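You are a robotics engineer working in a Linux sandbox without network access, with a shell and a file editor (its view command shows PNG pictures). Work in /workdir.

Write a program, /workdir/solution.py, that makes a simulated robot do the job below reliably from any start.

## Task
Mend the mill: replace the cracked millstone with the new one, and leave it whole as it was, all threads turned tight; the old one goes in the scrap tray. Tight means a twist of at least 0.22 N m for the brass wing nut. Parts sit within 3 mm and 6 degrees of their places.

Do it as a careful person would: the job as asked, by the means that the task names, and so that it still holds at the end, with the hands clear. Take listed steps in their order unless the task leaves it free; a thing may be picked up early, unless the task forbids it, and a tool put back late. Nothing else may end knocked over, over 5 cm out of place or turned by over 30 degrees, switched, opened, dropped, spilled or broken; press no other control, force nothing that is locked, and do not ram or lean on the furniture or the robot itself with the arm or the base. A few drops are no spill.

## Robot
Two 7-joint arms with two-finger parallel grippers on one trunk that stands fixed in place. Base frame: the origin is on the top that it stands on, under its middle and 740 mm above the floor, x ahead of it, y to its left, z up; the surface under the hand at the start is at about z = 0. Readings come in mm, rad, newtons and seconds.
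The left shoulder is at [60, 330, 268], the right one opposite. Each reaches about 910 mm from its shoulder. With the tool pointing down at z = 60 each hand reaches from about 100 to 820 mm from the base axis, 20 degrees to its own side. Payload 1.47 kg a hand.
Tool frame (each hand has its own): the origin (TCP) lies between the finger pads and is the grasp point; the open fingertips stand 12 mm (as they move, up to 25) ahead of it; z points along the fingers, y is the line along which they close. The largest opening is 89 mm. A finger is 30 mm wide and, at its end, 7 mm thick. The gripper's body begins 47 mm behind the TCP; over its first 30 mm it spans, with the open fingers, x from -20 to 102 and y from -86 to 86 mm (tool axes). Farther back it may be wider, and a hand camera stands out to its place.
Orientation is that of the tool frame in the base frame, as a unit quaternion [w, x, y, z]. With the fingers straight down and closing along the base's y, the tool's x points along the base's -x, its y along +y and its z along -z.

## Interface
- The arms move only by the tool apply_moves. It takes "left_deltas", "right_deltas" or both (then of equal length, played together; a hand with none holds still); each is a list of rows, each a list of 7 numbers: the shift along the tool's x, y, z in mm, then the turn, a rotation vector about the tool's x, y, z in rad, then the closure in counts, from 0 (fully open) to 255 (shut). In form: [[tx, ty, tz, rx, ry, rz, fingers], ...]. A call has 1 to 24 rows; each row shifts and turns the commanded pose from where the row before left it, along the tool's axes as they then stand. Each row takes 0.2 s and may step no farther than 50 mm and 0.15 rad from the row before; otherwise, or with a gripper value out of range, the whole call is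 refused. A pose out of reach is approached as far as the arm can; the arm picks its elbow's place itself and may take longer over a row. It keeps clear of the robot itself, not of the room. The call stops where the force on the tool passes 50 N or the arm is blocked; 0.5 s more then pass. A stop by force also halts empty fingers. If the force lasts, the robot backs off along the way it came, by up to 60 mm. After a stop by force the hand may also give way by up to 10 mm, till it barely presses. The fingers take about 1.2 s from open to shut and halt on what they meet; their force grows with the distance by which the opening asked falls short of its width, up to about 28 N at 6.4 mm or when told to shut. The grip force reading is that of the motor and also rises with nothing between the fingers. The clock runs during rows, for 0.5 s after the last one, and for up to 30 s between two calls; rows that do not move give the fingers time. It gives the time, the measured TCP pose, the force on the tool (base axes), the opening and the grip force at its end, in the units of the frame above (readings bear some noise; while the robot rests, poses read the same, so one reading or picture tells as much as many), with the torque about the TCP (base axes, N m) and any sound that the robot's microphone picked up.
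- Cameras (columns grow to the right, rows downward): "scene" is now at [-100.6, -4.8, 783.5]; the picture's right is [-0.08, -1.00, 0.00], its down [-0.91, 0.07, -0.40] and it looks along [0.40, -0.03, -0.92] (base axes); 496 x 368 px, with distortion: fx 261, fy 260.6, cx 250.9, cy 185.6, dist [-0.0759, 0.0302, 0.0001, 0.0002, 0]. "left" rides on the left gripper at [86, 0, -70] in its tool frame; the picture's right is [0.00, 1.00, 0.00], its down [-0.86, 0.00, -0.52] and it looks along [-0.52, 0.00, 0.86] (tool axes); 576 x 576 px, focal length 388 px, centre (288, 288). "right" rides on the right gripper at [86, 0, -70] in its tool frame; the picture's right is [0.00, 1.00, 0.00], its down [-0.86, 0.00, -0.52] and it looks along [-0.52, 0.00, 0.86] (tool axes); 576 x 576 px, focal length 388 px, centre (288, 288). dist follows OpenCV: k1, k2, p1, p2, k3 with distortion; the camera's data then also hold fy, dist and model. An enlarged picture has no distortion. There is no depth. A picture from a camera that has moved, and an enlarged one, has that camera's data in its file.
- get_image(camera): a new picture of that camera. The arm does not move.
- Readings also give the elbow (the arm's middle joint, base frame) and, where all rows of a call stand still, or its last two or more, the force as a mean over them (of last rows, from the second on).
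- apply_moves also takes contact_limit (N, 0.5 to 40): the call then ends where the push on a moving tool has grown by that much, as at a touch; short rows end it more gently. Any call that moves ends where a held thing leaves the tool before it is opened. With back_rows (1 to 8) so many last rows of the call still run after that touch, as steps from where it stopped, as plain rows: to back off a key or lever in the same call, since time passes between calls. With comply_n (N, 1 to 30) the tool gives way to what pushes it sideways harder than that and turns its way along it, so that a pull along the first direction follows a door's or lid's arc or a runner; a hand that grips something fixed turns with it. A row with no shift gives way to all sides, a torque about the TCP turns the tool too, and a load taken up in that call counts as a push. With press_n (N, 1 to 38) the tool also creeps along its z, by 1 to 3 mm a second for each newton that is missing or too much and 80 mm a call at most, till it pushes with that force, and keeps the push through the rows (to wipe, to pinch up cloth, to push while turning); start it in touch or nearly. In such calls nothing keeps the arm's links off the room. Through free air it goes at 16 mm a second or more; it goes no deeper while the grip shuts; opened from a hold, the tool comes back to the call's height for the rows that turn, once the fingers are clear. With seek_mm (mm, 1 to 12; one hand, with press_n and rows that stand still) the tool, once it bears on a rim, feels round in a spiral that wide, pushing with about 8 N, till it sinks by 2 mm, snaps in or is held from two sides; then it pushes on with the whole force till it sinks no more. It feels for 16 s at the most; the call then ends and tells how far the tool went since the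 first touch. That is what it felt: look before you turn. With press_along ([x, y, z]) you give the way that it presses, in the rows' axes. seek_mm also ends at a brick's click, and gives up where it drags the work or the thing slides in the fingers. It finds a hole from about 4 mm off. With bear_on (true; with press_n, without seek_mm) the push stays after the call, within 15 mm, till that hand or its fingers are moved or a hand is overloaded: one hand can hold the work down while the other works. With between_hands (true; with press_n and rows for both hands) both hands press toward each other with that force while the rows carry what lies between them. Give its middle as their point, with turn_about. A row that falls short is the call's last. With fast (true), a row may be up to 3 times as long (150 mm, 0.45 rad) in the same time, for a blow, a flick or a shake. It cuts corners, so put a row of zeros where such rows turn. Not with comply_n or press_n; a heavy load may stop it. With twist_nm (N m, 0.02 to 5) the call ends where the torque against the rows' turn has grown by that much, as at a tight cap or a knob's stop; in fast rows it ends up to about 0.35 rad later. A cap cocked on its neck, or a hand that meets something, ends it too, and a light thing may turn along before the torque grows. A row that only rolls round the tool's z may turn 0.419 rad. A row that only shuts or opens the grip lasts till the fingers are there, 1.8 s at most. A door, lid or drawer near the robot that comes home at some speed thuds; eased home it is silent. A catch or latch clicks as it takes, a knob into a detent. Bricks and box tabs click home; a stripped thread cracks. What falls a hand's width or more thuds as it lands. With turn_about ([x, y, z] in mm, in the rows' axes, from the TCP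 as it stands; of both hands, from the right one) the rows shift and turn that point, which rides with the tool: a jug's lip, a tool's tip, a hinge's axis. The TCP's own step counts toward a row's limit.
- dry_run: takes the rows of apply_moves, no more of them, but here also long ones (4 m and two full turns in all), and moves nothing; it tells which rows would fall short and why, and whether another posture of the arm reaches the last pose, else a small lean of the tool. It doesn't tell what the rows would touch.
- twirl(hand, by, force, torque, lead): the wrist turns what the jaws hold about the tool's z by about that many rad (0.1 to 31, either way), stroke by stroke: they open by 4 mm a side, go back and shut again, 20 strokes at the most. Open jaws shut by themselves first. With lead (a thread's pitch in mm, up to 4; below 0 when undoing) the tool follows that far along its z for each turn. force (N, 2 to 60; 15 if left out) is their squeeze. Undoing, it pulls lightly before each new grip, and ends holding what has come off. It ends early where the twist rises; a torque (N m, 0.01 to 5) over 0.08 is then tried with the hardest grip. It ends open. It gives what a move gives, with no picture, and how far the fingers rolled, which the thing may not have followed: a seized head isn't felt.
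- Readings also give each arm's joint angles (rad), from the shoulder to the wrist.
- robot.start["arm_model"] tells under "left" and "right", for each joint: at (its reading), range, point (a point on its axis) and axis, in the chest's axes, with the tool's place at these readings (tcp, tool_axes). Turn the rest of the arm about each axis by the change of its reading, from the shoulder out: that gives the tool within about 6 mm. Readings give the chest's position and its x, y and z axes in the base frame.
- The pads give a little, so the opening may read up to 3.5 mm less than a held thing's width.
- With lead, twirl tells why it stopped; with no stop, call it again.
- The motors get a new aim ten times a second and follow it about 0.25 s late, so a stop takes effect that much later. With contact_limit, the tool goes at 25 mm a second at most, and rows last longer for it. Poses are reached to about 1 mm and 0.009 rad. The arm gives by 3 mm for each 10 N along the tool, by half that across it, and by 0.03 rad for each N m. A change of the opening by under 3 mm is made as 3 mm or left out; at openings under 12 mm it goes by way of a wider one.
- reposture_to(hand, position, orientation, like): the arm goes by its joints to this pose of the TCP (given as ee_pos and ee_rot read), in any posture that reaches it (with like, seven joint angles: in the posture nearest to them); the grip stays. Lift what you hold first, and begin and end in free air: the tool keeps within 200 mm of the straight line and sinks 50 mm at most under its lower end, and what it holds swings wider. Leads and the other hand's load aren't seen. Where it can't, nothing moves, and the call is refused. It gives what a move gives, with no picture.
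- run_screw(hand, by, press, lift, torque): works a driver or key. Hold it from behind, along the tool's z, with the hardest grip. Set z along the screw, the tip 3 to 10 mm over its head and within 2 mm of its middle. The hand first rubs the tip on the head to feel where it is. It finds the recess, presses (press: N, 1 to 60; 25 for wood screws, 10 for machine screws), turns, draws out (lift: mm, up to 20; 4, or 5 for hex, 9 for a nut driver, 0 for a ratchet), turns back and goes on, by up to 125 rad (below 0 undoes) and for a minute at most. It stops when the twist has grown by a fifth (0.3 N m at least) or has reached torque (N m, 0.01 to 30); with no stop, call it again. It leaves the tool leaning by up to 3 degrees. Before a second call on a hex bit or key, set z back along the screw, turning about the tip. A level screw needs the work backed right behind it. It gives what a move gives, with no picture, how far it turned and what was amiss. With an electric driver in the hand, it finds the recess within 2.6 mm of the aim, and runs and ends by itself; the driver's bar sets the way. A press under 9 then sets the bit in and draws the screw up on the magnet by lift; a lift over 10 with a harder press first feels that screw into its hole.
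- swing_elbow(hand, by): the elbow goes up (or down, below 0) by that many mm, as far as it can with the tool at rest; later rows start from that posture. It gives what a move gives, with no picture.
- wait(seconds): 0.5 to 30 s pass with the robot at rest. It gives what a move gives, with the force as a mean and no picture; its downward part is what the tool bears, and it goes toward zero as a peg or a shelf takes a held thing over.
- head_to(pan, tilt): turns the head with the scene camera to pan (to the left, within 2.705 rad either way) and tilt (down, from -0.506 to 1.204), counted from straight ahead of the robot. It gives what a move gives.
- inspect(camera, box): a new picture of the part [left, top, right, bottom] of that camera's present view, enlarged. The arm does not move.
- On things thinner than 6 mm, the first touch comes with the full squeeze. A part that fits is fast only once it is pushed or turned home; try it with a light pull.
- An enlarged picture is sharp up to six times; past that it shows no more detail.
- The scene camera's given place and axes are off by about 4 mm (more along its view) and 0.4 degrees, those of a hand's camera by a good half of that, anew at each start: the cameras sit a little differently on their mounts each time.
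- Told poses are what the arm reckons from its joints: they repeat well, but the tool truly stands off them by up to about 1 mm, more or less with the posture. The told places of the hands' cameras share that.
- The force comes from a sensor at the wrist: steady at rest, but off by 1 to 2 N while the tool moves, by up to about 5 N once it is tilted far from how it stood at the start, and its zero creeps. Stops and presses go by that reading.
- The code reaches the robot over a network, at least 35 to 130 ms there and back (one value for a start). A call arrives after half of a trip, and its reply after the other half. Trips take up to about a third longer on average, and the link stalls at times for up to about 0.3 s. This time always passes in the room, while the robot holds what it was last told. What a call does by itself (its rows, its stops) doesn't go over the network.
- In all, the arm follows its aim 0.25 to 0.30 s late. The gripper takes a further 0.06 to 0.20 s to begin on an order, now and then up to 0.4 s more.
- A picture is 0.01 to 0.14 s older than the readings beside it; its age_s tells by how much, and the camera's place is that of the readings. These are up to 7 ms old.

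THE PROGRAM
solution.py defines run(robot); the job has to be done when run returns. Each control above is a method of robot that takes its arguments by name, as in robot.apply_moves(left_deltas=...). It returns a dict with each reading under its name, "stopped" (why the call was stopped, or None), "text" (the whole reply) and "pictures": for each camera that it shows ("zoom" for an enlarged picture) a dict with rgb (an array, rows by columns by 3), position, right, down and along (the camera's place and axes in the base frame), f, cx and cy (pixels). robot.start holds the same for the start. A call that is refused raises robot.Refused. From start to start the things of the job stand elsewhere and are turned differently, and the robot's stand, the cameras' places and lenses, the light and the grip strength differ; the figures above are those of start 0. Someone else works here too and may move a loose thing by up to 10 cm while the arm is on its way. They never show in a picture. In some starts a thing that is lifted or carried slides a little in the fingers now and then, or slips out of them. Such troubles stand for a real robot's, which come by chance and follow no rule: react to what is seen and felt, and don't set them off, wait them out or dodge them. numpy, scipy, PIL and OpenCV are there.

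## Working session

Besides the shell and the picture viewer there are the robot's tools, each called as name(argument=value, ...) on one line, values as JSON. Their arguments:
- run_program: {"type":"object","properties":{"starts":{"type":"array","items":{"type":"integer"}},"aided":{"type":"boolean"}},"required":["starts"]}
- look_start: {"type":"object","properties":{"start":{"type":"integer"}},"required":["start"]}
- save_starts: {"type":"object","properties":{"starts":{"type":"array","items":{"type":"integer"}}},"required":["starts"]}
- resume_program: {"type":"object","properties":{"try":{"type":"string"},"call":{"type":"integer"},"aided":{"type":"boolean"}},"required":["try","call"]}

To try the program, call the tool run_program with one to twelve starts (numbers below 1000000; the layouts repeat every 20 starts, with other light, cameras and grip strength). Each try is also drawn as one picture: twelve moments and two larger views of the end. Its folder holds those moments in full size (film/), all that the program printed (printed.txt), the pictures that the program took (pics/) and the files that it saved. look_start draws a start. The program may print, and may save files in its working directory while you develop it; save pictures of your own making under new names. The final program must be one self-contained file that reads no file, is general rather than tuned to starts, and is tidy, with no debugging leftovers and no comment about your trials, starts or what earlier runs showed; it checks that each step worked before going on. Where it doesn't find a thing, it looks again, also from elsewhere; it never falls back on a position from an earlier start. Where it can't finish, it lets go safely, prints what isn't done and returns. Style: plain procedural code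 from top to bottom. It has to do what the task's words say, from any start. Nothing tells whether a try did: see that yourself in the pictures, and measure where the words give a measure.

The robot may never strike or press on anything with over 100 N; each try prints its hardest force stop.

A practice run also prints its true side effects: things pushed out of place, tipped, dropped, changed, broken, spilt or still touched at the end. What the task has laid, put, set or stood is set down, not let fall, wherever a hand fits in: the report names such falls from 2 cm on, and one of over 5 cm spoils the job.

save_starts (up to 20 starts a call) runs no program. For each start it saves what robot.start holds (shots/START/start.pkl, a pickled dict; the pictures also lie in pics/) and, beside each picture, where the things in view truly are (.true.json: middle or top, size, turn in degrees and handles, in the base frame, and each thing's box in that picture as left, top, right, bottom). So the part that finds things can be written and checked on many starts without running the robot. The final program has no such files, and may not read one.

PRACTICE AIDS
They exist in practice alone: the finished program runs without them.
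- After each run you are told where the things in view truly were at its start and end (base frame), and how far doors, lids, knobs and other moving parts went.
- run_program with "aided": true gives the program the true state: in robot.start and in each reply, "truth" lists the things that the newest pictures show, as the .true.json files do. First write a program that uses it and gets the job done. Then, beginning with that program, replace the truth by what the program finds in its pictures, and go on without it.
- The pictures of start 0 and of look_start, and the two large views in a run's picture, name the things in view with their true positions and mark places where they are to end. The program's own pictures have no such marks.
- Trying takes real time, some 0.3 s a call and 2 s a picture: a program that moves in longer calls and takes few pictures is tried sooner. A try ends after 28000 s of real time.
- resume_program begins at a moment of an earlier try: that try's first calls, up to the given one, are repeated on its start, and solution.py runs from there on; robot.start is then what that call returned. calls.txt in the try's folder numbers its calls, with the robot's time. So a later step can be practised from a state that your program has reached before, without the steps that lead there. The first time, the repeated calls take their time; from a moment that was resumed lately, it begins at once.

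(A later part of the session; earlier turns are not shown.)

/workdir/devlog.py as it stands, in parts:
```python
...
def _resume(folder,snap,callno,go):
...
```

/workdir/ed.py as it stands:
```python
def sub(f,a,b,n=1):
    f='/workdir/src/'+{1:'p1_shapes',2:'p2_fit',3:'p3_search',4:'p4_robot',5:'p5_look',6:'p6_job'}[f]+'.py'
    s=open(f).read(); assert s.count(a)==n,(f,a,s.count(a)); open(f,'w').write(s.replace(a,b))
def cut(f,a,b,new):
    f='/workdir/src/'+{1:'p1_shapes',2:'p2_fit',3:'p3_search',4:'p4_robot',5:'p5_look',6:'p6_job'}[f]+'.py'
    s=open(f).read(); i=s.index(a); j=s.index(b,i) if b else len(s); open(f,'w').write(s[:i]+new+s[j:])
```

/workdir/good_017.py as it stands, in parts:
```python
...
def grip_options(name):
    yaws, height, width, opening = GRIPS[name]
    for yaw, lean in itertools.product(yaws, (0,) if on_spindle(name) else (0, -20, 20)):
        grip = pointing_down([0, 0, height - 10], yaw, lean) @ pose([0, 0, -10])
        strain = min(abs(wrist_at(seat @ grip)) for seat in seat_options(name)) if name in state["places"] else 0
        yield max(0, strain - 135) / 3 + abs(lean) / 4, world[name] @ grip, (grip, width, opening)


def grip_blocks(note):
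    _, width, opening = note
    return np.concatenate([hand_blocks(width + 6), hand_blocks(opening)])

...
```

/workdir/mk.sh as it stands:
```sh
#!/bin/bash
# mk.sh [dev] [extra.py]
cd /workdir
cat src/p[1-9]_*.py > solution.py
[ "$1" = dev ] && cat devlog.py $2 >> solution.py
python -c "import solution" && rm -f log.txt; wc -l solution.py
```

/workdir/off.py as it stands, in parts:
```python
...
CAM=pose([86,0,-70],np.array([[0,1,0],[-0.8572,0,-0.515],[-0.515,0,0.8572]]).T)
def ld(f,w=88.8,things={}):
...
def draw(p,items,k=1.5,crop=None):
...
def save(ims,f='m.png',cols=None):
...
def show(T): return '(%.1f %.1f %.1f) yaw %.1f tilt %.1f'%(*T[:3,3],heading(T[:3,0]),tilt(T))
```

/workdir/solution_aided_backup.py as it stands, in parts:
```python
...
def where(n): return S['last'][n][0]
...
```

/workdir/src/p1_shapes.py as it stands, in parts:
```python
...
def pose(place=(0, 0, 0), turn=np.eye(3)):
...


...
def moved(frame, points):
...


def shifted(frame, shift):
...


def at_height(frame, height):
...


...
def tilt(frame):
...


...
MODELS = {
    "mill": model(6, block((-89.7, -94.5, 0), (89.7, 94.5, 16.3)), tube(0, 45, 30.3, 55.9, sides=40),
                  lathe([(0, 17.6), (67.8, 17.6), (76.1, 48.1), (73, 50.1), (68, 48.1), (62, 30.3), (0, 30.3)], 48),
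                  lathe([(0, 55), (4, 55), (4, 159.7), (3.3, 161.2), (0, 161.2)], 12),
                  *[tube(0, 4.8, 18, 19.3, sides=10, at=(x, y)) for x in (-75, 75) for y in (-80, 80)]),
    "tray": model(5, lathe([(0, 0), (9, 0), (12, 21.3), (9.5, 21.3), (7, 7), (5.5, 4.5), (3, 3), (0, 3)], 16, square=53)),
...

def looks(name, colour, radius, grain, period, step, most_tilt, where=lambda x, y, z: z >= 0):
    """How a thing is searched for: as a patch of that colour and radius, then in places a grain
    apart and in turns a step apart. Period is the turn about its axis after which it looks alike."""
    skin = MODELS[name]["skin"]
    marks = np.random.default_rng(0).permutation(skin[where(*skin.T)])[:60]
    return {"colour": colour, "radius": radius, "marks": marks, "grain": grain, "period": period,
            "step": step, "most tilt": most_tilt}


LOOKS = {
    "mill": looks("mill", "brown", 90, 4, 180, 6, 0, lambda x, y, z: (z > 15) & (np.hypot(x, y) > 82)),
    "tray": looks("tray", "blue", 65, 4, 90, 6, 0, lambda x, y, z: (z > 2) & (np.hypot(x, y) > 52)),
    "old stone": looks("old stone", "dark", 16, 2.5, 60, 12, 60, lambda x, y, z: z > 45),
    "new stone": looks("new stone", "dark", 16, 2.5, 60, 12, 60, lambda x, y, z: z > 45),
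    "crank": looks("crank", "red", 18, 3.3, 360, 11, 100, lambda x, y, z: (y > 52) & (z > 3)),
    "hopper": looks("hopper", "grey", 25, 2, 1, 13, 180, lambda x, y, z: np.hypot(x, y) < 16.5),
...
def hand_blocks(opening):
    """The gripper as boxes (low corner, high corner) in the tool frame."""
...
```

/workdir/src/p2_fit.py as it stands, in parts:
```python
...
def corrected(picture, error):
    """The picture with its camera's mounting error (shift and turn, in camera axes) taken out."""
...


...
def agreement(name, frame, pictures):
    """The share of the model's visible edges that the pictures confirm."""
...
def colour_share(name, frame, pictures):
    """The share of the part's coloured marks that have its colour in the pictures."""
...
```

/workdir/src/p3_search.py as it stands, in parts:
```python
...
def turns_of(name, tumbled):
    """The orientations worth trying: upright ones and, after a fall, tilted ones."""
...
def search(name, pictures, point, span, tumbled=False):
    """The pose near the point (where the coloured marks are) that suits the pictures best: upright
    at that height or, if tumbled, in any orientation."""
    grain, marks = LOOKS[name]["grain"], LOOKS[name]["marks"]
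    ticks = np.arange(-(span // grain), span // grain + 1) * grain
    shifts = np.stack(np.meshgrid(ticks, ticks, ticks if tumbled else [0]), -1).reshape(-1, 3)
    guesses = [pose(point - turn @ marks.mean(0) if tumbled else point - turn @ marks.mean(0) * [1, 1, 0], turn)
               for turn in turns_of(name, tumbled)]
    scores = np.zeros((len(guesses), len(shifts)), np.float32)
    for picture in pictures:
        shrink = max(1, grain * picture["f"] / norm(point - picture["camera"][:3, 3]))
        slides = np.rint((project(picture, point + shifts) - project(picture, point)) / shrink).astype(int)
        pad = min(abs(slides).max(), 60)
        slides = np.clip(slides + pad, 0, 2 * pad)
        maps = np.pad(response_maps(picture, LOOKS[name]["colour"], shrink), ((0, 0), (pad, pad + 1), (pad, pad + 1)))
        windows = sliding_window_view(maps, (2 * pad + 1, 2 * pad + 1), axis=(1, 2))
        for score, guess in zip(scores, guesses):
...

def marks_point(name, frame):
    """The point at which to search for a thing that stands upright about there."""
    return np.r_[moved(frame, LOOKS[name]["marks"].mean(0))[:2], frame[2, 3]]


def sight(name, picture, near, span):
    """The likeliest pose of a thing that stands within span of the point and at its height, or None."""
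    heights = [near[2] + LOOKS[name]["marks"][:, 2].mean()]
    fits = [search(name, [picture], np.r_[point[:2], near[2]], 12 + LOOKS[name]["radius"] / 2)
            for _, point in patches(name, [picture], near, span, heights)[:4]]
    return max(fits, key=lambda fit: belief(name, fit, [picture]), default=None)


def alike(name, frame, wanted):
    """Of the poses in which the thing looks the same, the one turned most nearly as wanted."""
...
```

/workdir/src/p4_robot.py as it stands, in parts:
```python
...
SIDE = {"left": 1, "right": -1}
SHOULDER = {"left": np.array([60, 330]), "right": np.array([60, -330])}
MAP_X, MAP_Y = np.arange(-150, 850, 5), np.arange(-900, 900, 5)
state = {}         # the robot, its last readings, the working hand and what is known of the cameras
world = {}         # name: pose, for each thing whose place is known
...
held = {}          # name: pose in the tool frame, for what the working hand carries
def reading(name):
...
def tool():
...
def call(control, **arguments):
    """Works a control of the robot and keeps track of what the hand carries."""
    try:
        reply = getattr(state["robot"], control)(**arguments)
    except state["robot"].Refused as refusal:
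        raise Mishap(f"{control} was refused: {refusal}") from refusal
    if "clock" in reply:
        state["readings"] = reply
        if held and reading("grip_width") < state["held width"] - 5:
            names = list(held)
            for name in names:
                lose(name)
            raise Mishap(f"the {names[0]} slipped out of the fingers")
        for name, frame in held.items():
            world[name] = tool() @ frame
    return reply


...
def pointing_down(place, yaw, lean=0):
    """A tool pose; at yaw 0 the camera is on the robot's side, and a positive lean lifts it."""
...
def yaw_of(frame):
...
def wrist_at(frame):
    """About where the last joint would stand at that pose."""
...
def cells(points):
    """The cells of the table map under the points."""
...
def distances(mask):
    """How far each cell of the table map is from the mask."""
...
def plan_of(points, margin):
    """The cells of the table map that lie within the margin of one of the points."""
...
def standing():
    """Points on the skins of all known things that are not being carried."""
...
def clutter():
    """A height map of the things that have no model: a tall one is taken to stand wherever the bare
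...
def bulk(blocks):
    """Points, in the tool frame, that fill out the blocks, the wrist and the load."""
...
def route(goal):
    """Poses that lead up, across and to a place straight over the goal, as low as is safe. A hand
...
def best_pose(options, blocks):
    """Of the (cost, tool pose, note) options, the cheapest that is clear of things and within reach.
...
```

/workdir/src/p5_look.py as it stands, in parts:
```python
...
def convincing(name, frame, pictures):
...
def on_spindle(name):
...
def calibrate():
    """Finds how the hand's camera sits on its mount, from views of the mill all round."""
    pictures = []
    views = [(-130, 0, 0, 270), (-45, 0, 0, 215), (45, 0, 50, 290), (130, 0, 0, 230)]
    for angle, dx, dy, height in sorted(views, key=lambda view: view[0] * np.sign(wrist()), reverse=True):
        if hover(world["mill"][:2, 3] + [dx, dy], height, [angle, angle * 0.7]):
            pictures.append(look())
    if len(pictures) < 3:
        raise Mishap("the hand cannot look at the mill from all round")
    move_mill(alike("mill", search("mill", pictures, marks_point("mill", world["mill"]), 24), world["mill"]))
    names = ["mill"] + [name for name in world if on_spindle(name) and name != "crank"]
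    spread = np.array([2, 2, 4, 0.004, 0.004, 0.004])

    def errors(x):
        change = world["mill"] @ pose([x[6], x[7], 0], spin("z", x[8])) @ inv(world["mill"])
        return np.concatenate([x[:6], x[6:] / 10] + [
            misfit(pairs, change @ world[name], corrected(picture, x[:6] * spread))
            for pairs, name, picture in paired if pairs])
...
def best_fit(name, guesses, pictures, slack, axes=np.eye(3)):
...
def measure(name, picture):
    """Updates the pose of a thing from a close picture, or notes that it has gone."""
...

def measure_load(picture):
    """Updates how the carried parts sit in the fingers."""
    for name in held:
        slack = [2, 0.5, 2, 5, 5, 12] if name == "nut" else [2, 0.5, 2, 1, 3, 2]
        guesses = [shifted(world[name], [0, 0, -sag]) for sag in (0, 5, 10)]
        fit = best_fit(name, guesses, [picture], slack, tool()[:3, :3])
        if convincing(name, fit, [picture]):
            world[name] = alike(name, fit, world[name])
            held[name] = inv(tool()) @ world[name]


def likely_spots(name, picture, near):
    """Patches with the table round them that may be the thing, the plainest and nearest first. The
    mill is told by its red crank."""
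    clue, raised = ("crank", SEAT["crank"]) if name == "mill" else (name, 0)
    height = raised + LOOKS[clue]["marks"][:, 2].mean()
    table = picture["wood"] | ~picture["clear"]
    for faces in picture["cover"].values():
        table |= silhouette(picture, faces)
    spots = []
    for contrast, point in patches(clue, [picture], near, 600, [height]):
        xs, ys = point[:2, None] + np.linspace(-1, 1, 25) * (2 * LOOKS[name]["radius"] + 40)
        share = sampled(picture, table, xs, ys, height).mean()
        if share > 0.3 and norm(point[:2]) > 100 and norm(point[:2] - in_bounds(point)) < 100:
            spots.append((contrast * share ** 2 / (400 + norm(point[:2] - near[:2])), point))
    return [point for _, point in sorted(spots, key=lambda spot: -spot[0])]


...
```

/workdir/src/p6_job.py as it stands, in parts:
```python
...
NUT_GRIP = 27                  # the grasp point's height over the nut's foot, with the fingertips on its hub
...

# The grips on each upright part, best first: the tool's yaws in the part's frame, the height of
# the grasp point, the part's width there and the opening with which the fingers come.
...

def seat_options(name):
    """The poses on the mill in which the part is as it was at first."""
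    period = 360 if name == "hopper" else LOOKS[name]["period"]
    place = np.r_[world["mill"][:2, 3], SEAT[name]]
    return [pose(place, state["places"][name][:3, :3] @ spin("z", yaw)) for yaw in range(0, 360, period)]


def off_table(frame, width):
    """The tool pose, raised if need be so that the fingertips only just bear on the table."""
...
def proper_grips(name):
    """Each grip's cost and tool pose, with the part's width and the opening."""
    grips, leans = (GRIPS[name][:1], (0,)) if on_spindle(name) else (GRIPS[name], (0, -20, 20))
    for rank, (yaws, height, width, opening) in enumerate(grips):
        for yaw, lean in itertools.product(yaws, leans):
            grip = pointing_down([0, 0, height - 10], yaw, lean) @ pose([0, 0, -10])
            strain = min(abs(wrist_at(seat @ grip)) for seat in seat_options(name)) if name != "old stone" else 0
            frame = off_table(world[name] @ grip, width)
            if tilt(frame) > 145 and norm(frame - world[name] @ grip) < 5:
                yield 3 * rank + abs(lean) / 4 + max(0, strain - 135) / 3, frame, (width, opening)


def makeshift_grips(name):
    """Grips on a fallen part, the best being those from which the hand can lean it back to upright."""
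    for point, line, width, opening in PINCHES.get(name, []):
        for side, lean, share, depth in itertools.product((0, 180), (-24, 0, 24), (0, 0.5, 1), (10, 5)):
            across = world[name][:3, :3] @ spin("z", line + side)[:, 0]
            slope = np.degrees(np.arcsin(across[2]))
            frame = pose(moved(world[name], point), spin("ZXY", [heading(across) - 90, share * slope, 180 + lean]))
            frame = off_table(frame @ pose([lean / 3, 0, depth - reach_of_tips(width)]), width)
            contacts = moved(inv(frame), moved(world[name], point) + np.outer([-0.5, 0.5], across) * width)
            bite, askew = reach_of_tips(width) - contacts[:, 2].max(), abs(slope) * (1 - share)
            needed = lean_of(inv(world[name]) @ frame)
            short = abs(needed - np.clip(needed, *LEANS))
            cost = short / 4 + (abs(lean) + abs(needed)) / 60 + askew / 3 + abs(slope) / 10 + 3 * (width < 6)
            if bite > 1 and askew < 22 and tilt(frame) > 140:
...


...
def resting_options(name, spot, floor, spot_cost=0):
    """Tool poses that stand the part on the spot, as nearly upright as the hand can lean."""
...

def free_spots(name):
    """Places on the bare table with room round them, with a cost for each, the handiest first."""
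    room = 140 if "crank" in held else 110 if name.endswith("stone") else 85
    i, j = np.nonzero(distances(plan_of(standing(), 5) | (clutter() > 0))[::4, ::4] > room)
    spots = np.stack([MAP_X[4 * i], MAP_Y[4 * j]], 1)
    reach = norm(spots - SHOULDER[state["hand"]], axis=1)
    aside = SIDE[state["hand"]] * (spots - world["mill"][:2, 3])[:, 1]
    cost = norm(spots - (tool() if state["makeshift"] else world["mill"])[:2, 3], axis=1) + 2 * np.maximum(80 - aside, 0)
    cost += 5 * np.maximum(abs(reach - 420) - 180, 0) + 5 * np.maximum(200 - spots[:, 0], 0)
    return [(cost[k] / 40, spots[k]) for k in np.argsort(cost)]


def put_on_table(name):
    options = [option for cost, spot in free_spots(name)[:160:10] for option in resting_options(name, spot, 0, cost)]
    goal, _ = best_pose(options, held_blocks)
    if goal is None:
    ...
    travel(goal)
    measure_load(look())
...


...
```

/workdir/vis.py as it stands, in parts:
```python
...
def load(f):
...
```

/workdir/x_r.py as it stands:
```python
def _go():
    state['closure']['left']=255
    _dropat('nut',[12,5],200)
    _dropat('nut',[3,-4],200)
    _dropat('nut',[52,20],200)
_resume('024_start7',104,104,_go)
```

```bash
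cd /workdir; cat off.py; ls runs/026_start11 | head -30; cat t16.py | head -40
```

```text
"""offline harness"""
import glob,json,pickle,time
from PIL import Image
for _f in sorted(glob.glob('/workdir/src/p[1-3]*.py')): exec(compile(open(_f).read(),_f,'exec'))
np.set_printoptions(precision=2,suppress=True,linewidth=200)
CAM=pose([86,0,-70],np.array([[0,1,0],[-0.8572,0,-0.515],[-0.515,0,0.8572]]).T)
def ld(f,w=88.8,things={}):
    f=f[:-4] if f.endswith('.png') else f
    j=json.load(open(f+'.json'));rgb=np.array(Image.open(f+'.png').convert('RGB'))
    if 'dist' in j:
        K=np.array([[j['f'],0,j['cx']-.5],[0,j['fy'],j['cy']-.5],[0,0,1]]);N=K.copy();N[1,1]=j['f'];rgb=cv2.undistort(rgb,K,np.array(j['dist']),None,N);w=None
    p=prepared({**j,'rgb':rgb},{n:moved(T,MODELS[n]['faces']) for n,T in things.items()});p['rgb']=rgb
    p['cover']['hand']=np.zeros((0,3,3))
    if w is not None: p['tool']=p['camera']@inv(CAM);p['cover']['hand']=moved(p['tool'],np.concatenate([block(*b) for b in hand_blocks(w)]))
    p['clear']=~silhouette(p,p['cover']['hand'])
    return p
def draw(p,items,k=1.5,crop=None):
    im=cv2.resize(p['rgb'],None,fx=k,fy=k,interpolation=cv2.INTER_CUBIC)
    p={**p,'cover':{**p['cover'],**{m:moved(U,MODELS[m]['faces']) for m,U in items.items()}}}
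    for n,T in items.items():
        pts,runs=outline(n,T,p)
        for u,v in project(p,moved(T,pts))*k-0.5: cv2.circle(im,(int(round(u*16)),int(round(v*16))),12,(0,255,0),-1,cv2.LINE_AA,4)
    if crop is not None:
        c,r=crop;u,v=project(p,np.array(c,float))*k;r=int(r);im=cv2.getRectSubPix(im,(2*r,2*r),(int(u)+.5,int(v)+.5))
    return im
def save(ims,f='m.png',cols=None):
    cols=cols or len(ims);h=max(i.shape[0] for i in ims);w=max(i.shape[1] for i in ims)
    W=np.zeros((h*((len(ims)+cols-1)//cols),w*cols,3),np.uint8)
    for k,i in enumerate(ims): W[(k//cols)*h:(k//cols)*h+i.shape[0],(k%cols)*w:(k%cols)*w+i.shape[1]]=i
    Image.fromarray(W).save(f)
def show(T): return '(%.1f %.1f %.1f) yaw %.1f tilt %.1f'%(*T[:3,3],heading(T[:3,0]),tilt(T))
calls.txt
film
film.png
log.txt
pics
printed.txt
snap_104.pkl
snap_132.pkl
snap_140.pkl
snap_149.pkl
snap_157.pkl
snap_166.pkl
snap_174.pkl
snap_184.pkl
snap_209.pkl
snap_238.pkl
snap_249.pkl
snap_260.pkl
snap_271.pkl
snap_280.pkl
snap_293.pkl
solution.py
from off import *
for _f in sorted(glob.glob('/workdir/src/p[4-6]*.py')): exec(compile(open(_f).read(),_f,'exec'))
import sys
def pics(run,a,b):
    calls=[int(l.split()[0]) for l in open('runs/%s/calls.txt'%run) if 'get_image' in l]
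    fs=sorted(glob.glob('runs/%s/pics/*_left.png'%run)+glob.glob('runs/%s/pics/*_right.png'%run));fs=[f for f in fs if '/000_' not in f]
    return [f for c,f in zip(calls,fs) if a<=c<=b]
n,s,w,l,h=pickle.load(open('runs/024_start4/snap_129.pkl','rb'));state.update(s);world.update(w);world.pop('crank');world.pop('old stone')
for a,b,pt in((146,152,[347,156,8]),(155,161,[336,33,8]),(168,174,[313,122,8]),(275,281,[290,365,8])):
    P=[corrected(ld(f,50,world),s['camera error']['left']) for f in pics('024_start4',a,b)]
    for c,ce in patches('crank',P,np.array(pt,float),90,np.arange(5,175,5))[:2]:
        t=time.time();f=search('crank',P,ce,20,True);print(len(P),'%.2f'%c,ce,show(f),'%.2f'%belief('crank',f,P),'%.0f'%(time.time()-t))
P=[corrected(ld(f,88,w),s['camera error']['left']) for f in pics('024_start4',0,30)]
t=time.time();f=search('crank',P,np.r_[w['mill'][:2,3],80],72);print(len(P),show(f),belief('crank',f,P),time.time()-t)
```

```bash
cd /workdir; cat > t17.py <<'E'
from off import *
for _f in sorted(glob.glob('/workdir/src/p[4-6]*.py')): exec(compile(open(_f).read(),_f,'exec'))
import re
ims=[]
for run in ('026_start11','026_start15','026_start18','026_start8','024_start4','026_start9'):
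    f=sorted(glob.glob('runs/%s/snap_*.pkl'%run))
    for ff in f:
        n,s,w,l,h=pickle.load(open(ff,'rb'))
        if 'nut' in h: break
    state.update(s);world.clear();world.update(w);held.clear();held.update(h)
    L=open('runs/%s/log.txt'%run).read().split('TAKEN nut')[1]
    m=re.search(r'best \[(.*?)\] yaw (\S+)',L);goal=pointing_down([float(x) for x in m[1].split()],float(m[2]))
    c=clutter();im=np.stack([state['bare table']*90,c*0.9,c*0],-1).astype(np.uint8)
    heights=c.copy();solid=standing();np.maximum.at(heights,cells(solid),solid[:,2]);heights=maximum_filter(heights,9)+12
    at=moved(goal,bulk([*hand_blocks(20),*hand_blocks(88)]));ex=heights[cells(at)]-at[:,2]
    im[cells(solid)]=(0,0,255);im[cells(at)]=(200,200,200);im[cells(at[ex>60])]=(255,0,0)
    print(run,goal[:3,3],m[2],ex.max(),(ex>60).sum())
    ims.append(cv2.resize(im[::-1,::-1][20:,20:260],None,fx=2,fy=2,interpolation=cv2.INTER_NEAREST))
save(ims,cols=3)
E
python t17.py
```

```text
026_start11 [449.9 241.5  26.3] -98 178.7 10
026_start15 [409.   79.8  27.5] -189 207.5 70
026_start18 [469.3  40.9  26.8] -129 228.18899889977996 57
026_start8 [409.5 241.4  26.7] -98 178.3 5
024_start4 [510.5 141.5  26.6] -99 178.4 5
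026_start9 [508.3  98.5  27.2] -129 12.04087108747623 0
```

View /workdir/m.png

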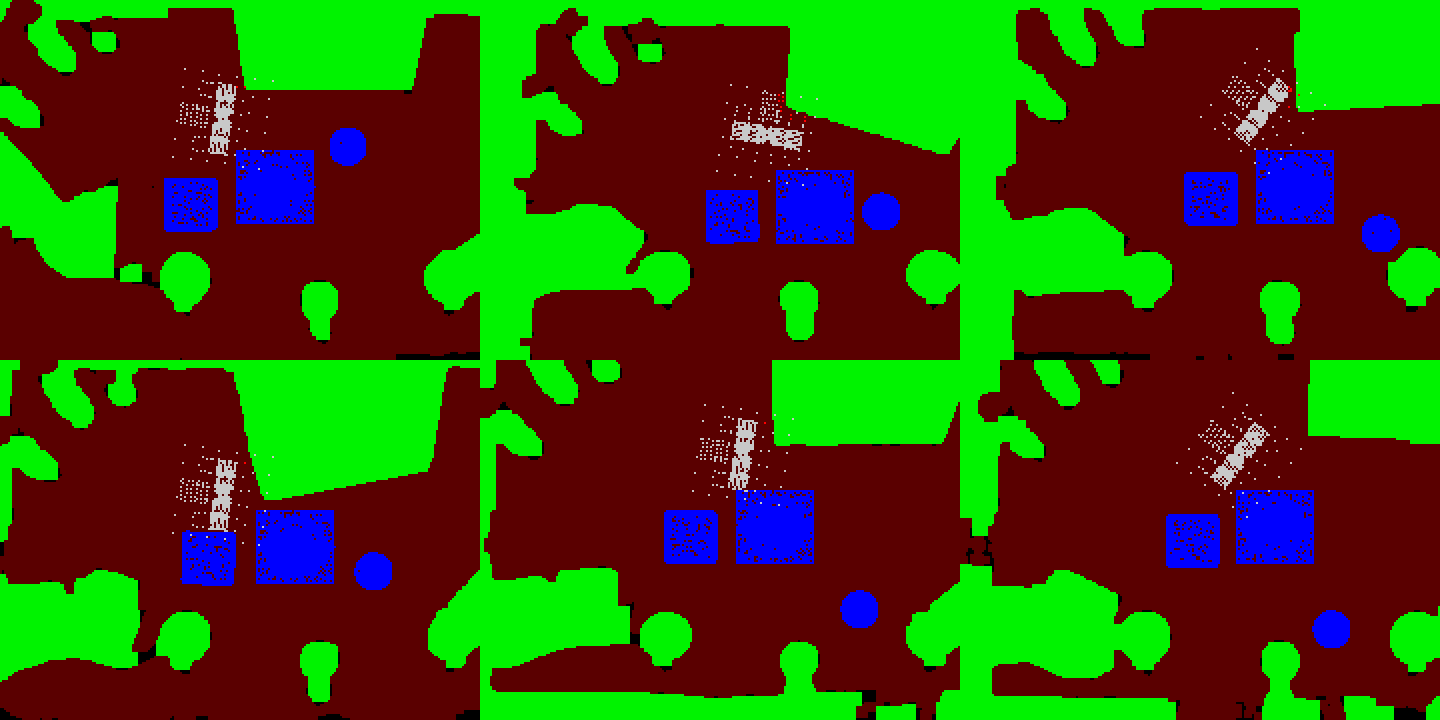

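```bash
cd /workdir; grep -n '"marks"\]' src/*.py; python - <<'E'
from ed import *
cut(1,'def looks(name','LOOKS = {','''def looks(name, colour, radius, grain, period, step, most_tilt, where=lambda x, y, z: z >= 0, anchor=None):
    """How a thing is searched for: as a patch of that colour and radius round its anchor, then in places
    a grain apart and in turns a step apart. Period is the turn about its axis after which it looks alike."""
    skin = MODELS[name]["skin"]
    marks = np.random.default_rng(0).permutation(skin[where(*skin.T)])[:60]
    return {"colour": colour, "radius": radius, "marks": marks, "grain": grain, "period": period,
            "step": step, "most tilt": most_tilt, "anchor": np.array(anchor or marks.mean(0))}


''')
sub(1,'''"red", 18, 3.3, 360, 11, 100, lambda x, y, z: (y > 52) & (z > 3)),''','''"red", 18, 3.3, 360, 11, 100, lambda x, y, z: (y > -74) & (z > 3), (0, 67, 18)),''')
sub(3,'''    grain, marks = LOOKS[name]["grain"], LOOKS[name]["marks"]
''','''    grain, marks, anchor = (LOOKS[name][key] for key in ("grain", "marks", "anchor"))
''')
sub(3,'''    guesses = [pose(point - turn @ marks.mean(0) if tumbled else point - turn @ marks.mean(0) * [1, 1, 0], turn)
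               for turn in turns_of(name, tumbled)]
''','''    guesses = [pose(point - turn @ anchor * [1, 1, tumbled], turn) for turn in turns_of(name, tumbled)]
''')
sub(3,'''The pose near the point (where the coloured marks are) that suits the pictures best: upright
    at that height or, if tumbled, in any orientation.''','''The pose with its anchor near the point that suits the pictures best: standing upright at that
    height or, if tumbled, in any orientation.''')
sub(3,'''def marks_point(name, frame):''','''def anchor_point(name, frame):''')
sub(3,'''LOOKS[name]["marks"].mean(0))[:2], frame[2, 3]]''','''LOOKS[name]["anchor"])[:2], frame[2, 3]]''')
sub(3,'''near[2] + LOOKS[name]["marks"][:, 2].mean()]''','''near[2] + LOOKS[name]["anchor"][2]]''')
sub(5,'marks_point(','anchor_point(',2)
sub(5,'''LOOKS[clue]["marks"][:, 2].mean()''','''LOOKS[clue]["anchor"][2]''')
cut(5,'def measure_load','def likely_spots','''def measure_load(picture):
    """Updates how the gripped part sits in the fingers; what rides on it goes along."""
    name = next(iter(held))
    slack = [2, 0.5, 2, 5, 5, 12] if name == "nut" else [2, 0.5, 2, 1, 3, 2]
    guesses = [shifted(world[name], [0, 0, -sag]) for sag in (0, 5, 10)]
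    fit = best_fit(name, guesses, [picture], slack, tool()[:3, :3])
    if convincing(name, fit, [picture]):
        change = alike(name, fit, world[name]) @ inv(world[name])
        for part in held:
            world[part] = change @ world[part]
            held[part] = inv(tool()) @ world[part]


''')
sub(4,'''        if held and reading("grip_width") < state["held width"] - 5:''','''        if held and (reading("grip_width") < state["held width"] - 5 or "left the tool" in str(reply["stopped"])):''')
cut(6,'# The grips on each upright part','def seat_options','''# The grip on each upright part: the tool's yaws in the part's frame, the height of the grasp point,
# the part's width there and the opening with which the fingers come.
GRIPS = {
    "nut": ((90, 270), NUT_GRIP, 16.7, 40),
    "hopper": (range(18, 360, 36), 41, 54, 78),
    "old stone": (range(0, 360, 60), 64, 28, 50),
    "new stone": (range(0, 360, 60), 57, 28, 56),
    "crank": ((60, 120, 240, 300), 26.5, 42, 62),
}
# Makeshift grips for a part that has fallen: the point between the fingers and the line along which
# they close (both in the part's frame), the part's width there, the opening and the grip's cost.
PINCHES = {
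    "nut": [((0, 0, 5.5), 0, 16.7, 32, 0), ((0, 0, 21.5), 0, 3.2, 20, 0), ((0, 0, 15.5), 90, 40, 54, 2),
            ((0, 16, 16), 0, 3.2, 20, 4), ((0, -16, 16), 0, 3.2, 20, 4)],
    "hopper": [((0, 0, 27), line, 55, 78, 0) for line in range(0, 180, 18)],
    "crank": [((0, -85, 36), 90, 22, 44, 0)],
}


''')
cut(6,'''    grips, leans = (GRIPS[name][:1]''','def makeshift_grips','''    yaws, height, width, opening = GRIPS[name]
    for yaw, lean in itertools.product(yaws, (0,) if on_spindle(name) else (0, -20, 20)):
        grip = pointing_down([0, 0, height - 10], yaw, lean) @ pose([0, 0, -10])
        strain = min(abs(wrist_at(seat @ grip)) for seat in seat_options(name)) if name != "old stone" else 0
        frame = off_table(world[name] @ grip, width)
        if tilt(frame) > 145 and norm(frame - world[name] @ grip) < 5:
            yield abs(lean) / 4 + max(0, strain - 135) / 3, frame, (width, opening)


''')
sub(6,'for point, line, width, opening in PINCHES.get(name, []):','for point, line, width, opening, penalty in PINCHES.get(name, []):')
sub(6,''' + abs(slope) / 10 + 3 * (width < 6)''',''' + abs(slope) / 10 + penalty''')
cut(6,'def free_spots','def put_on_table','''def free_spots(name):
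    """Places on the bare table with room round them, with a cost for each, the handiest first."""
    room = 140 if "crank" in held else 110 if name.endswith("stone") else 85
    from_tall = distances(clutter() > 0)[::4, ::4]
    free = np.minimum(distances(plan_of(standing(), 5))[::4, ::4], from_tall) > room
    spots = np.argwhere(free) * 20 + [MAP_X[0], MAP_Y[0]]
    reach = norm(spots - SHOULDER[state["hand"]], axis=1)
    aside = SIDE[state["hand"]] * (spots - world["mill"][:2, 3])[:, 1]
    cost = norm(spots - (tool() if state["makeshift"] else world["mill"])[:2, 3], axis=1)
    cost += 2 * np.maximum(80 - aside, 0) + 3 * np.maximum(170 - from_tall[free], 0)
    cost += 5 * np.maximum(abs(reach - 420) - 180, 0) + 5 * np.maximum(200 - spots[:, 0], 0)
    return [(cost[k] / 40, spots[k]) for k in np.argsort(cost)]


''')
E
cat > t17.py <<'E'
from off import *
for _f in sorted(glob.glob('/workdir/src/p[4-6]*.py')): exec(compile(open(_f).read(),_f,'exec'))
import re
ims=[]
def in_reach(f): return True
for run in sorted(glob.glob('runs/026_*')+glob.glob('runs/024_*'))[:12]:
    f=sorted(glob.glob('%s/snap_*.pkl'%run))
    for ff in f:
        n,s,w,l,h=pickle.load(open(ff,'rb'))
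        if 'nut' in h: break
    state.update(s);world.clear();world.update(w);held.clear();held.update(h);state.setdefault('failed poses',[]);state['makeshift']=False
    c=clutter();im=np.stack([state['bare table']*90,c*0.9,c*0],-1).astype(np.uint8)
    for name,wd in (('nut',16.8),('hopper',53)):
        if name=='hopper':
            held.clear();world['nut']=goal@h['nut'];held['hopper']=inv(pointing_down([0,0,41],-234));world['hopper']=at_height(world['hopper'],170)
        T=world[name]@inv(held[name]);q=Rotation.from_matrix(T[:3,:3]).as_quat()
        state['readings']={'left_ee_pos':T[:3,3],'left_ee_rot':[q[3],*q[:3]],'left_grip_width':wd,'left_joint angles':[0]*6+[np.radians(wrist_at(T))]}
        options = [option for cost, spot in free_spots(name)[:160:10] for option in resting_options(name, spot, 0, cost)]
        goal,_=best_pose(options,held_blocks);R=route(goal)
        at=moved(goal,bulk([*hand_blocks(20),*hand_blocks(88)]));im[cells(standing())]=(0,0,255);im[cells(at)]=(200,200,200) if name=='nut' else (255,200,0)
        print(run,name,(goal[:3,3]-world['mill'][:3,3]).round(),round(yaw_of(goal)),[round(r[2,3]) for r in R[::2]],round(R[-1][2,3]))
    ims.append(cv2.resize(im[::-1,::-1][20:,20:260],None,fx=1.5,fy=1.5,interpolation=cv2.INTER_NEAREST))
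save(ims,cols=4)
E
python t17.py
```

```text
src/p2_fit.py:119:    colour, marks = LOOKS[name]["colour"], moved(frame, LOOKS[name]["marks"])
src/p3_search.py:83:    grain, marks = LOOKS[name]["grain"], LOOKS[name]["marks"]
src/p3_search.py:119:    return np.r_[moved(frame, LOOKS[name]["marks"].mean(0))[:2], frame[2, 3]]
src/p3_search.py:124:    heights = [near[2] + LOOKS[name]["marks"][:, 2].mean()]
src/p5_look.py:147:    height = raised + LOOKS[clue]["marks"][:, 2].mean()
runs/024_start13 nut [118. 176.  28.] -129 [201, 201, 175, 138, 80, 73, 73] 73
runs/024_start13 hopper [199. 118.  41.] -234 [214, 214, 235, 235, 206, 148, 90] 86
runs/024_start3 nut [177. 101.  27.] -129 [200, 200, 175, 119, 72, 72, 83] 83
runs/024_start3 hopper [138. 201.  41.] -234 [214, 214, 186, 145, 114, 86, 86, 86] 86
runs/024_start4 nut [163. 162.  27.] -129 [200, 200, 175, 129, 72, 72, 72, 72] 72
runs/024_start4 hopper [141. 261.  41.] -234 [214, 214, 185, 152, 114, 86, 86, 86, 86] 86
runs/024_start5 nut [182.  90.  27.] -158 [200, 200, 175, 120, 72, 72, 72] 72
runs/024_start5 hopper [141. 189.  41.] -234 [214, 214, 186, 135, 99, 86, 86] 86
runs/024_start6 nut [159. 148.  27.] -159 [205, 235, 255, 225, 166, 107, 78] 72
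runs/024_start6 hopper [140. 249.  41.] -234 [214, 235, 235, 178, 128, 89, 86, 86, 86] 86
runs/024_start7 nut [181.  92.  27.] -128 [200, 200, 175, 119, 72, 72, 72] 72
runs/024_start7 hopper [120. 191.  41.] -234 [214, 214, 186, 151, 128, 89, 86] 86
runs/026_start1 nut [179.  87.  28.] -129 [202, 199, 175, 115, 73, 73, 73] 73
runs/026_start1 hopper [140. 189.  41.] -234 [214, 214, 186, 135, 100, 86, 86, 86] 86
runs/026_start10 nut [169. 127.  28.] -99 [201, 201, 175, 133, 89, 73, 73] 73
runs/026_start10 hopper [270. 129.  41.] -234 [214, 214, 235, 235, 235, 205, 145, 86, 86] 86
runs/026_start11 nut [110. 193.  26.] -98 [200, 200, 174, 142, 100, 71, 71, 71] 71
runs/026_start11 hopper [210. 251.  41.] -234 [214, 214, 186, 146, 100, 86, 86, 86, 86, 86] 86
runs/026_start12 nut [167. 128.  28.] -129 [201, 201, 175, 128, 73, 73, 73] 73
runs/026_start12 hopper [129. 229.  41.] -234 [214, 214, 186, 157, 128, 89, 86, 86] 86
runs/026_start15 nut [139. 199.  28.] -159 [201, 201, 175, 136, 82, 73, 73, 73] 73
runs/026_start15 hopper [120. 299.  41.] -234 [214, 214, 171, 158, 129, 86, 86, 86, 86, 86] 86
runs/026_start18 nut [149. 161.  27.] -129 [200, 200, 165, 105, 72, 72, 72] 72
runs/026_start18 hopper [129. 260.  41.] -234 [214, 214, 186, 157, 129, 86, 86, 86, 86] 86
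```

View /workdir/m.png

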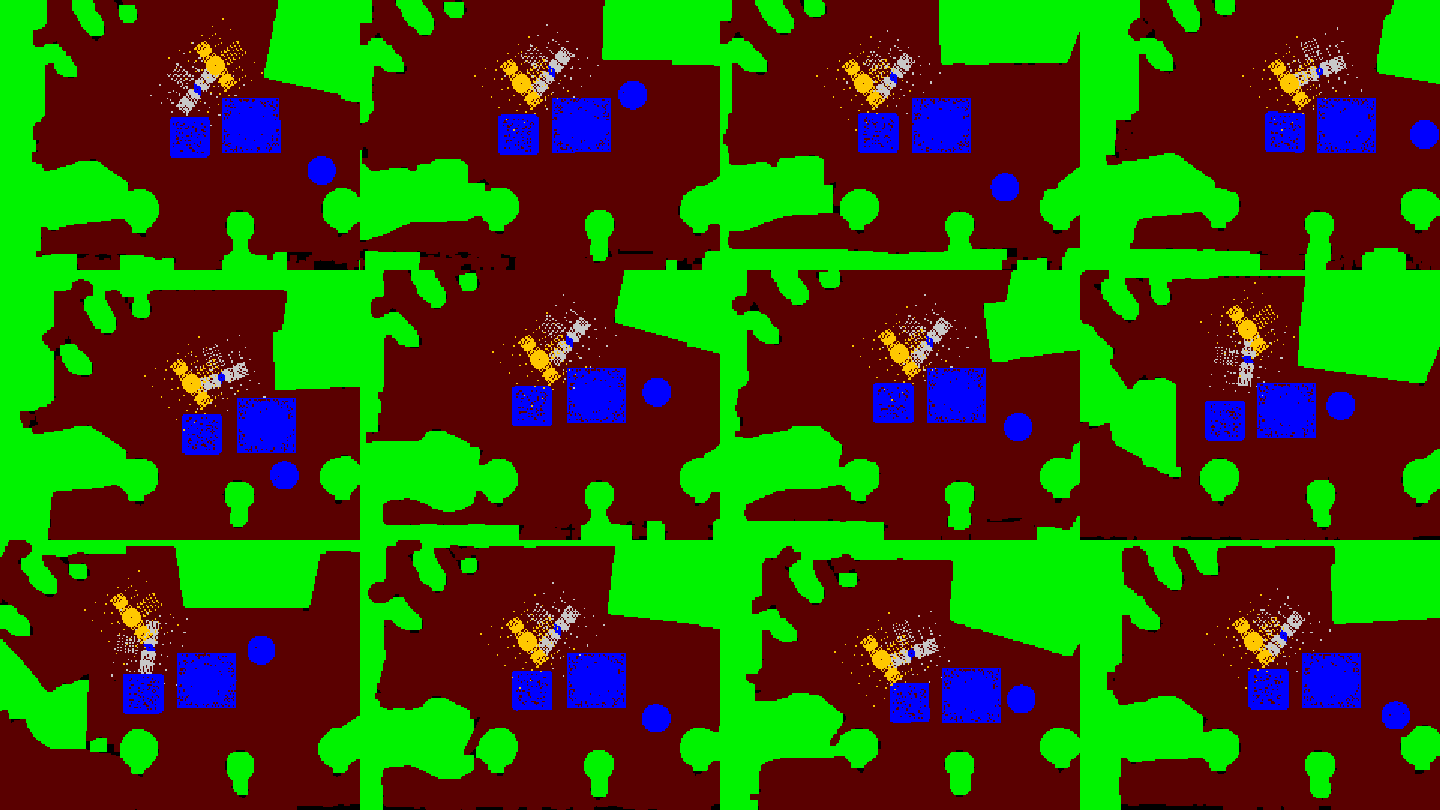

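```bash
cd /workdir; python t16.py; cat > t18.py <<'E'
from off import *
for _f in sorted(glob.glob('/workdir/src/p[4-6]*.py')): exec(compile(open(_f).read(),_f,'exec'))
def pics(run,a,b):
    calls=[int(l.split()[0]) for l in open('runs/%s/calls.txt'%run) if 'get_image' in l]
    fs=sorted(glob.glob('runs/%s/pics/*_left.png'%run)+glob.glob('runs/%s/pics/*_right.png'%run));fs=[f for f in fs if '/000_' not in f]
    return [f for c,f in zip(calls,fs) if a<=c<=b]
n,s,w,l,h=pickle.load(open('runs/026_start18/snap_170.pkl','rb'));state.update(s);world.update(w)
T=pose([250.8,168.7,28]);world['crank']=T
for c,wd in ((173,44),(176,62),(179,44),(184,62),(256,44),(271,62),(274,62),(293,62)):
    p=corrected(ld(pics('026_start18',c,c)[0],wd,world),s['camera error']['left'])
    world['crank']=T;ok=measure('crank',p);F=world.get('crank')
    print(c,ok,show(F) if ok else '', 'a %.2f k %.2f'%(agreement('crank',T,[p]),colour_share('crank',T,[p])));world['crank']=T
E
python t18.py
```

```text
3 0.53 [329.  124.5  95. ] (327.9 58.5 79.6) yaw -1.0 tilt 0.7 0.57 16
3 0.29 [329.  75.  85.] (340.6 25.9 86.3) yaw -30.5 tilt 65.1 0.28 15
3 0.29 [327.  33.  85.] (317.8 79.3 52.6) yaw 103.5 tilt 79.0 0.24 17
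3 0.29 [327.    1.5  85. ] (327.3 61.0 80.2) yaw 177.9 tilt 14.0 0.24 17
3 0.54 [331.  126.5  95. ] (328.4 58.4 79.5) yaw -0.9 tilt 0.7 0.57 16
3 0.25 [304.  86.   5.] (318.6 40.0 56.6) yaw -12.5 tilt 53.9 0.26 16
3 0.52 [299. 338.  40.] (298.1 270.9 28.1) yaw -3.0 tilt 0.9 0.57 15
3 0.31 [299.  288.5  35. ] (301.6 208.6 27.2) yaw -39.0 tilt 69.0 0.31 14
4 (328.8 59.0 80.0) yaw -0.2 tilt 0.0 0.46185473030422525 0.7215518951416016
173 False  a 0.00 k 0.00
176 False  a 0.00 k 0.00
179 False  a 0.02 k 0.00
184 True (250.9 169.7 28.0) yaw -0.1 tilt 0.0 a 0.41 k 0.10
256 True (250.8 169.4 28.0) yaw 0.1 tilt 0.0 a 0.48 k 0.48
271 True (251.2 168.7 28.0) yaw 0.0 tilt 0.0 a 0.57 k 0.56
274 True (250.8 168.5 28.0) yaw 0.1 tilt 0.0 a 0.56 k 0.57
293 True (251.1 168.3 28.0) yaw 0.1 tilt 0.0 a 0.49 k 0.55
```

```bash
cd /workdir; cat >> t18.py <<'E'
ims=[]
for c,wd in ((173,44),(176,62),(184,62),(274,62)):
    f=pics('026_start18',c,c)[0];p=corrected(ld(f,wd,world),s['camera error']['left']);print(f,show(p['tool']));ims.append(draw(p,{'crank':T},1))
save(ims,cols=2)
E
python t18.py | tail -4; ls runs/026_start18/pics | wc -l; grep -c get_image runs/026_start18/calls.txt
```

```text
runs/026_start18/pics/185_left.png (168.6 -255.5 136.7) yaw 6.5 tilt 159.9
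runs/026_start18/pics/188_left.png (166.7 -253.9 55.7) yaw 5.8 tilt 160.0
runs/026_start18/pics/203_left.png (283.3 -44.7 185.8) yaw -60.8 tilt 159.8
runs/026_start18/pics/304_left.png (256.8 244.4 167.5) yaw -124.2 tilt 179.6
434
207
```

View /workdir/m.png

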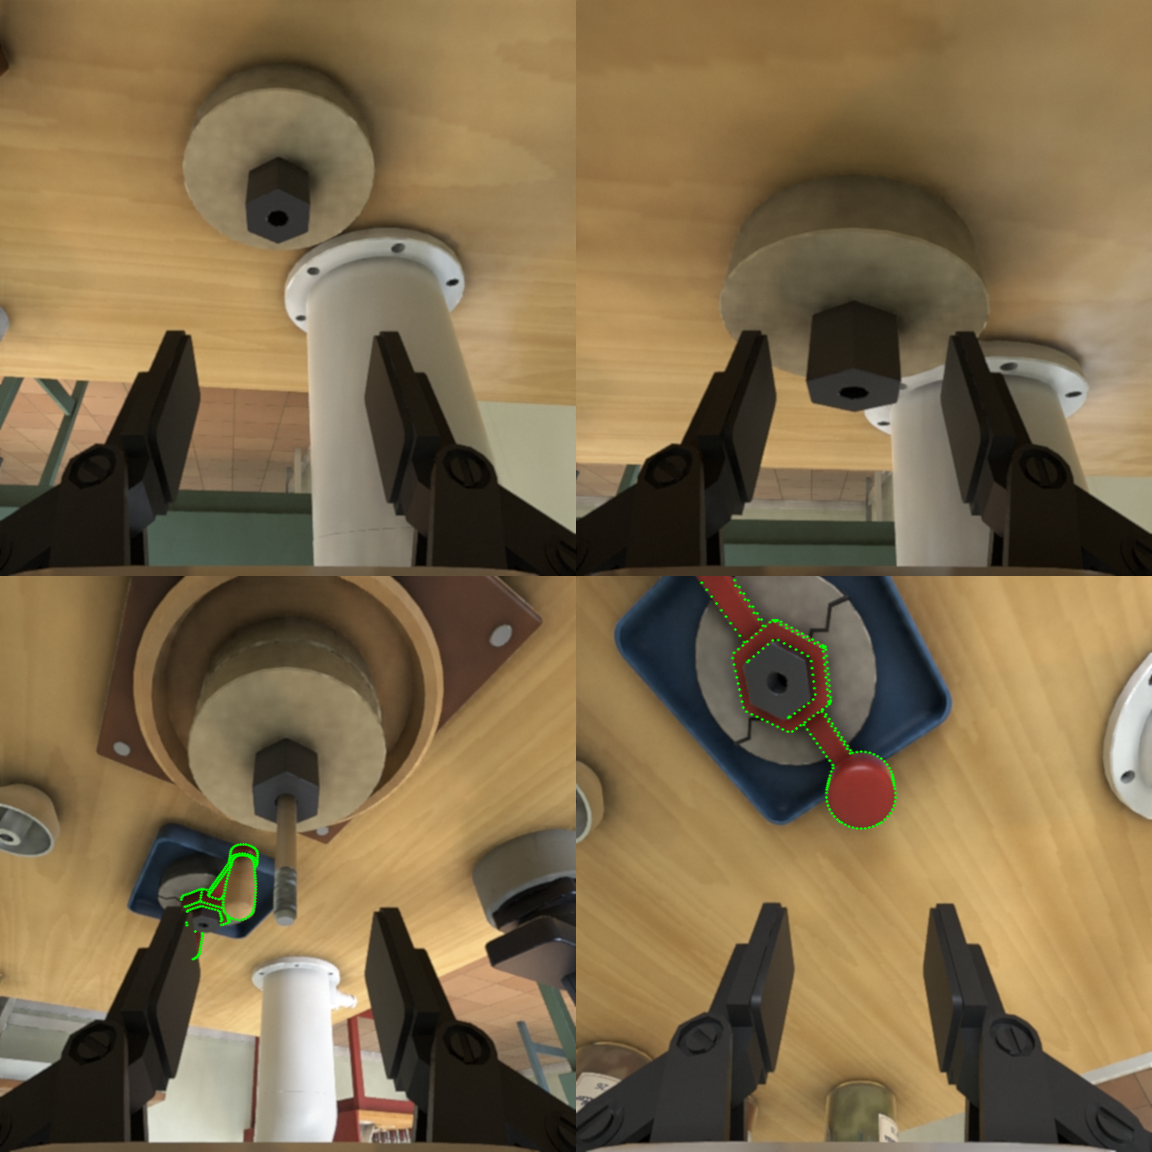

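```bash
cd /workdir; cat > t18.py <<'E'
from off import *
for _f in sorted(glob.glob('/workdir/src/p[4-6]*.py')): exec(compile(open(_f).read(),_f,'exec'))
n,s,w,l,h=pickle.load(open('runs/026_start18/snap_170.pkl','rb'));state.update(s);world.update(w)
T=pose([250.8,168.7,28]);world['crank']=T
seen=[]
for f in sorted(glob.glob('runs/026_start18/pics/*_left.png'))[18:150]:
    j=json.load(open(f[:-4]+'.json'));cam=pose(j['position'],np.array([j['right'],j['down'],j['along']]).T);t=cam@inv(CAM)
    if norm(t[:2,3]-T[:2,3])>100 or t[2,3]>260 or any(norm(t-o)<12 and norm(t[:3,:3]-o[:3,:3])<.2 for o in seen): continue
    seen.append(t)
    world['crank']=T;p=corrected(ld(f,62 if norm(t[:2,3]-T[:2,3])<20 else 44,world),s['camera error']['left'])
    ok=measure('crank',p);F=world.get('crank')
    print(f[-12:],show(t),'|',ok,show(F) if ok else '', 'a %.2f k %.2f'%(agreement('crank',T,[p]),colour_share('crank',T,[p])))
E
python t18.py
```

```text
171_left.png (251.5 167.7 105.8) yaw -60.1 tilt 179.7 | False  a 0.10 k 0.17
176_left.png (251.6 168.5 136.3) yaw -60.1 tilt 179.5 | True (251.0 169.1 28.0) yaw 0.1 tilt 0.0 a 0.52 k 0.66
207_left.png (248.4 84.4 144.7) yaw -0.4 tilt 179.9 | True (250.5 169.5 28.0) yaw -0.0 tilt 0.0 a 0.41 k 0.53
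236_left.png (252.4 76.8 146.4) yaw 179.4 tilt 180.0 | True (251.0 169.2 28.0) yaw 0.1 tilt 0.0 a 0.46 k 0.52
298_left.png (253.2 78.9 147.4) yaw 0.5 tilt 156.1 | True (251.4 169.6 28.0) yaw 0.0 tilt 0.0 a 0.36 k 0.65
304_left.png (256.8 244.4 167.5) yaw -124.2 tilt 179.3 | True (250.8 168.5 28.0) yaw 0.1 tilt 0.0 a 0.56 k 0.57
308_left.png (257.1 243.1 168.4) yaw -23.4 tilt 180.0 | True (250.8 168.6 28.0) yaw 0.2 tilt 0.0 a 0.49 k 0.51
311_left.png (257.5 241.8 168.6) yaw 76.4 tilt 179.7 | True (250.9 168.4 28.0) yaw 0.2 tilt 0.0 a 0.52 k 0.54
318_left.png (251.3 168.3 52.1) yaw -59.8 tilt 180.0 | True (250.3 168.9 28.0) yaw 0.3 tilt 0.0 a 0.54 k 0.39
378_left.png (252.4 167.6 133.3) yaw -120.0 tilt 179.5 | True (251.0 169.2 28.0) yaw 0.2 tilt 0.0 a 0.46 k 0.59
381_left.png (252.4 168.5 52.6) yaw -120.0 tilt 179.7 | True (250.9 169.1 28.0) yaw 0.1 tilt 0.0 a 0.58 k 0.41
485_left.png (250.9 166.9 133.4) yaw 59.8 tilt 179.2 | True (251.0 169.0 28.0) yaw 0.1 tilt 0.0 a 0.58 k 0.57
488_left.png (251.5 167.3 53.3) yaw 59.9 tilt 179.3 | True (250.4 169.1 28.0) yaw 0.4 tilt 0.0 a 0.48 k 0.61
```

```bash
cd /workdir; grep "TAKEN\|LETGO" runs/024_start7/log.txt; python - <<'E'
s=open('x_r.py').read()
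i=s.index('def _go')
open('x_base.py','w').write(s[:i])
E
cat > mkx.sh <<'E'
#!/bin/bash
# mkx.sh folder snap 'body line; body line'
cd /workdir
( cat x_base.py; echo "def _go():"; echo "    state['closure'][state['hand']]=255 if held else state['closure'][state['hand']]; $3"; echo "_resume('$1',$2,$2,_go)" ) > x_r.py
./mk.sh dev x_r.py
E
chmod +x mkx.sh
./mkx.sh 024_start7 156 "_dropat('new stone',[-30,-75],230); _dropat('new stone',[-8,-25],230); _dropat('new stone',[20,-115],200)"
```

```text
  171 #104 TAKEN nut left
  188 #112 LETGO nut
  202 #121 TAKEN hopper left
  219 #129 LETGO hopper
  233 #138 TAKEN old stone left
  246 #146 LETGO old stone
  261 #156 TAKEN new stone left
  278 #167 LETGO new stone
  290 #176 TAKEN crank left
  305 #187 LETGO crank
  319 #196 TAKEN hopper left
  334 #207 LETGO hopper
  347 #216 TAKEN nut left
  361 #227 LETGO nut
1534 solution.py
```

resume_program(try="024_start7", call=156, aided=true)

```text
start 7: the program ran to its end; ended at 640 s after 218 calls; force stops 0; side effects: none; picture: runs/027_start7/film.png
truly, at the start (base frame, mm): new millstone middle [345.0, -196.0, 24.0], turned 8.0 degrees; mill crank middle [330.0, 5.0, 109.0], turned -90.0 degrees; mill hopper middle [330.0, 10.0, 124.0], turned -90.0 degrees; brass wing nut middle [330.0, 10.0, 155.0], turned -90.0 degrees; cracked millstone middle [330.0, 10.0, 80.0], turned -90.0 degrees; scrap tray top [300.0, 220.0, 4.0], turned -90.0 degrees; scrap tray middle [300.0, 220.0, 11.0], turned -90.0 degrees; corn mill leaflet middle [610.0, -275.0, 133.0], turned -105.0 degrees; canning jar middle [700.0, 410.0, 84.0], turned -76.0 degrees
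truly, at the end (base frame, mm): new millstone middle [590.0, 221.0, 24.0], turned 61.0 degrees; mill crank middle [300.0, 215.0, 57.0], turned -90.0 degrees; mill hopper middle [451.0, 199.0, 20.0], turned -90.0 degrees; brass wing nut middle [510.0, 101.0, 12.0], turned 32.0 degrees; cracked millstone middle [301.0, 220.0, 28.0], turned -90.0 degrees; scrap tray top [300.0, 220.0, 4.0], turned -90.0 degrees; canning jar middle [700.0, 410.0, 84.0], turned -76.0 degrees; scrap tray middle [300.0, 220.0, 11.0], turned -90.0 degrees; canning jar middle [660.0, 530.0, 63.0], turned -90.0 degrees; canning jar middle [520.0, 610.0, 63.0], turned -104.0 degrees; corn mill leaflet middle [610.0, -275.0, 133.0], turned -105.0 degrees
Trying again: the new stone slipped out of the fingers.
real 592
```

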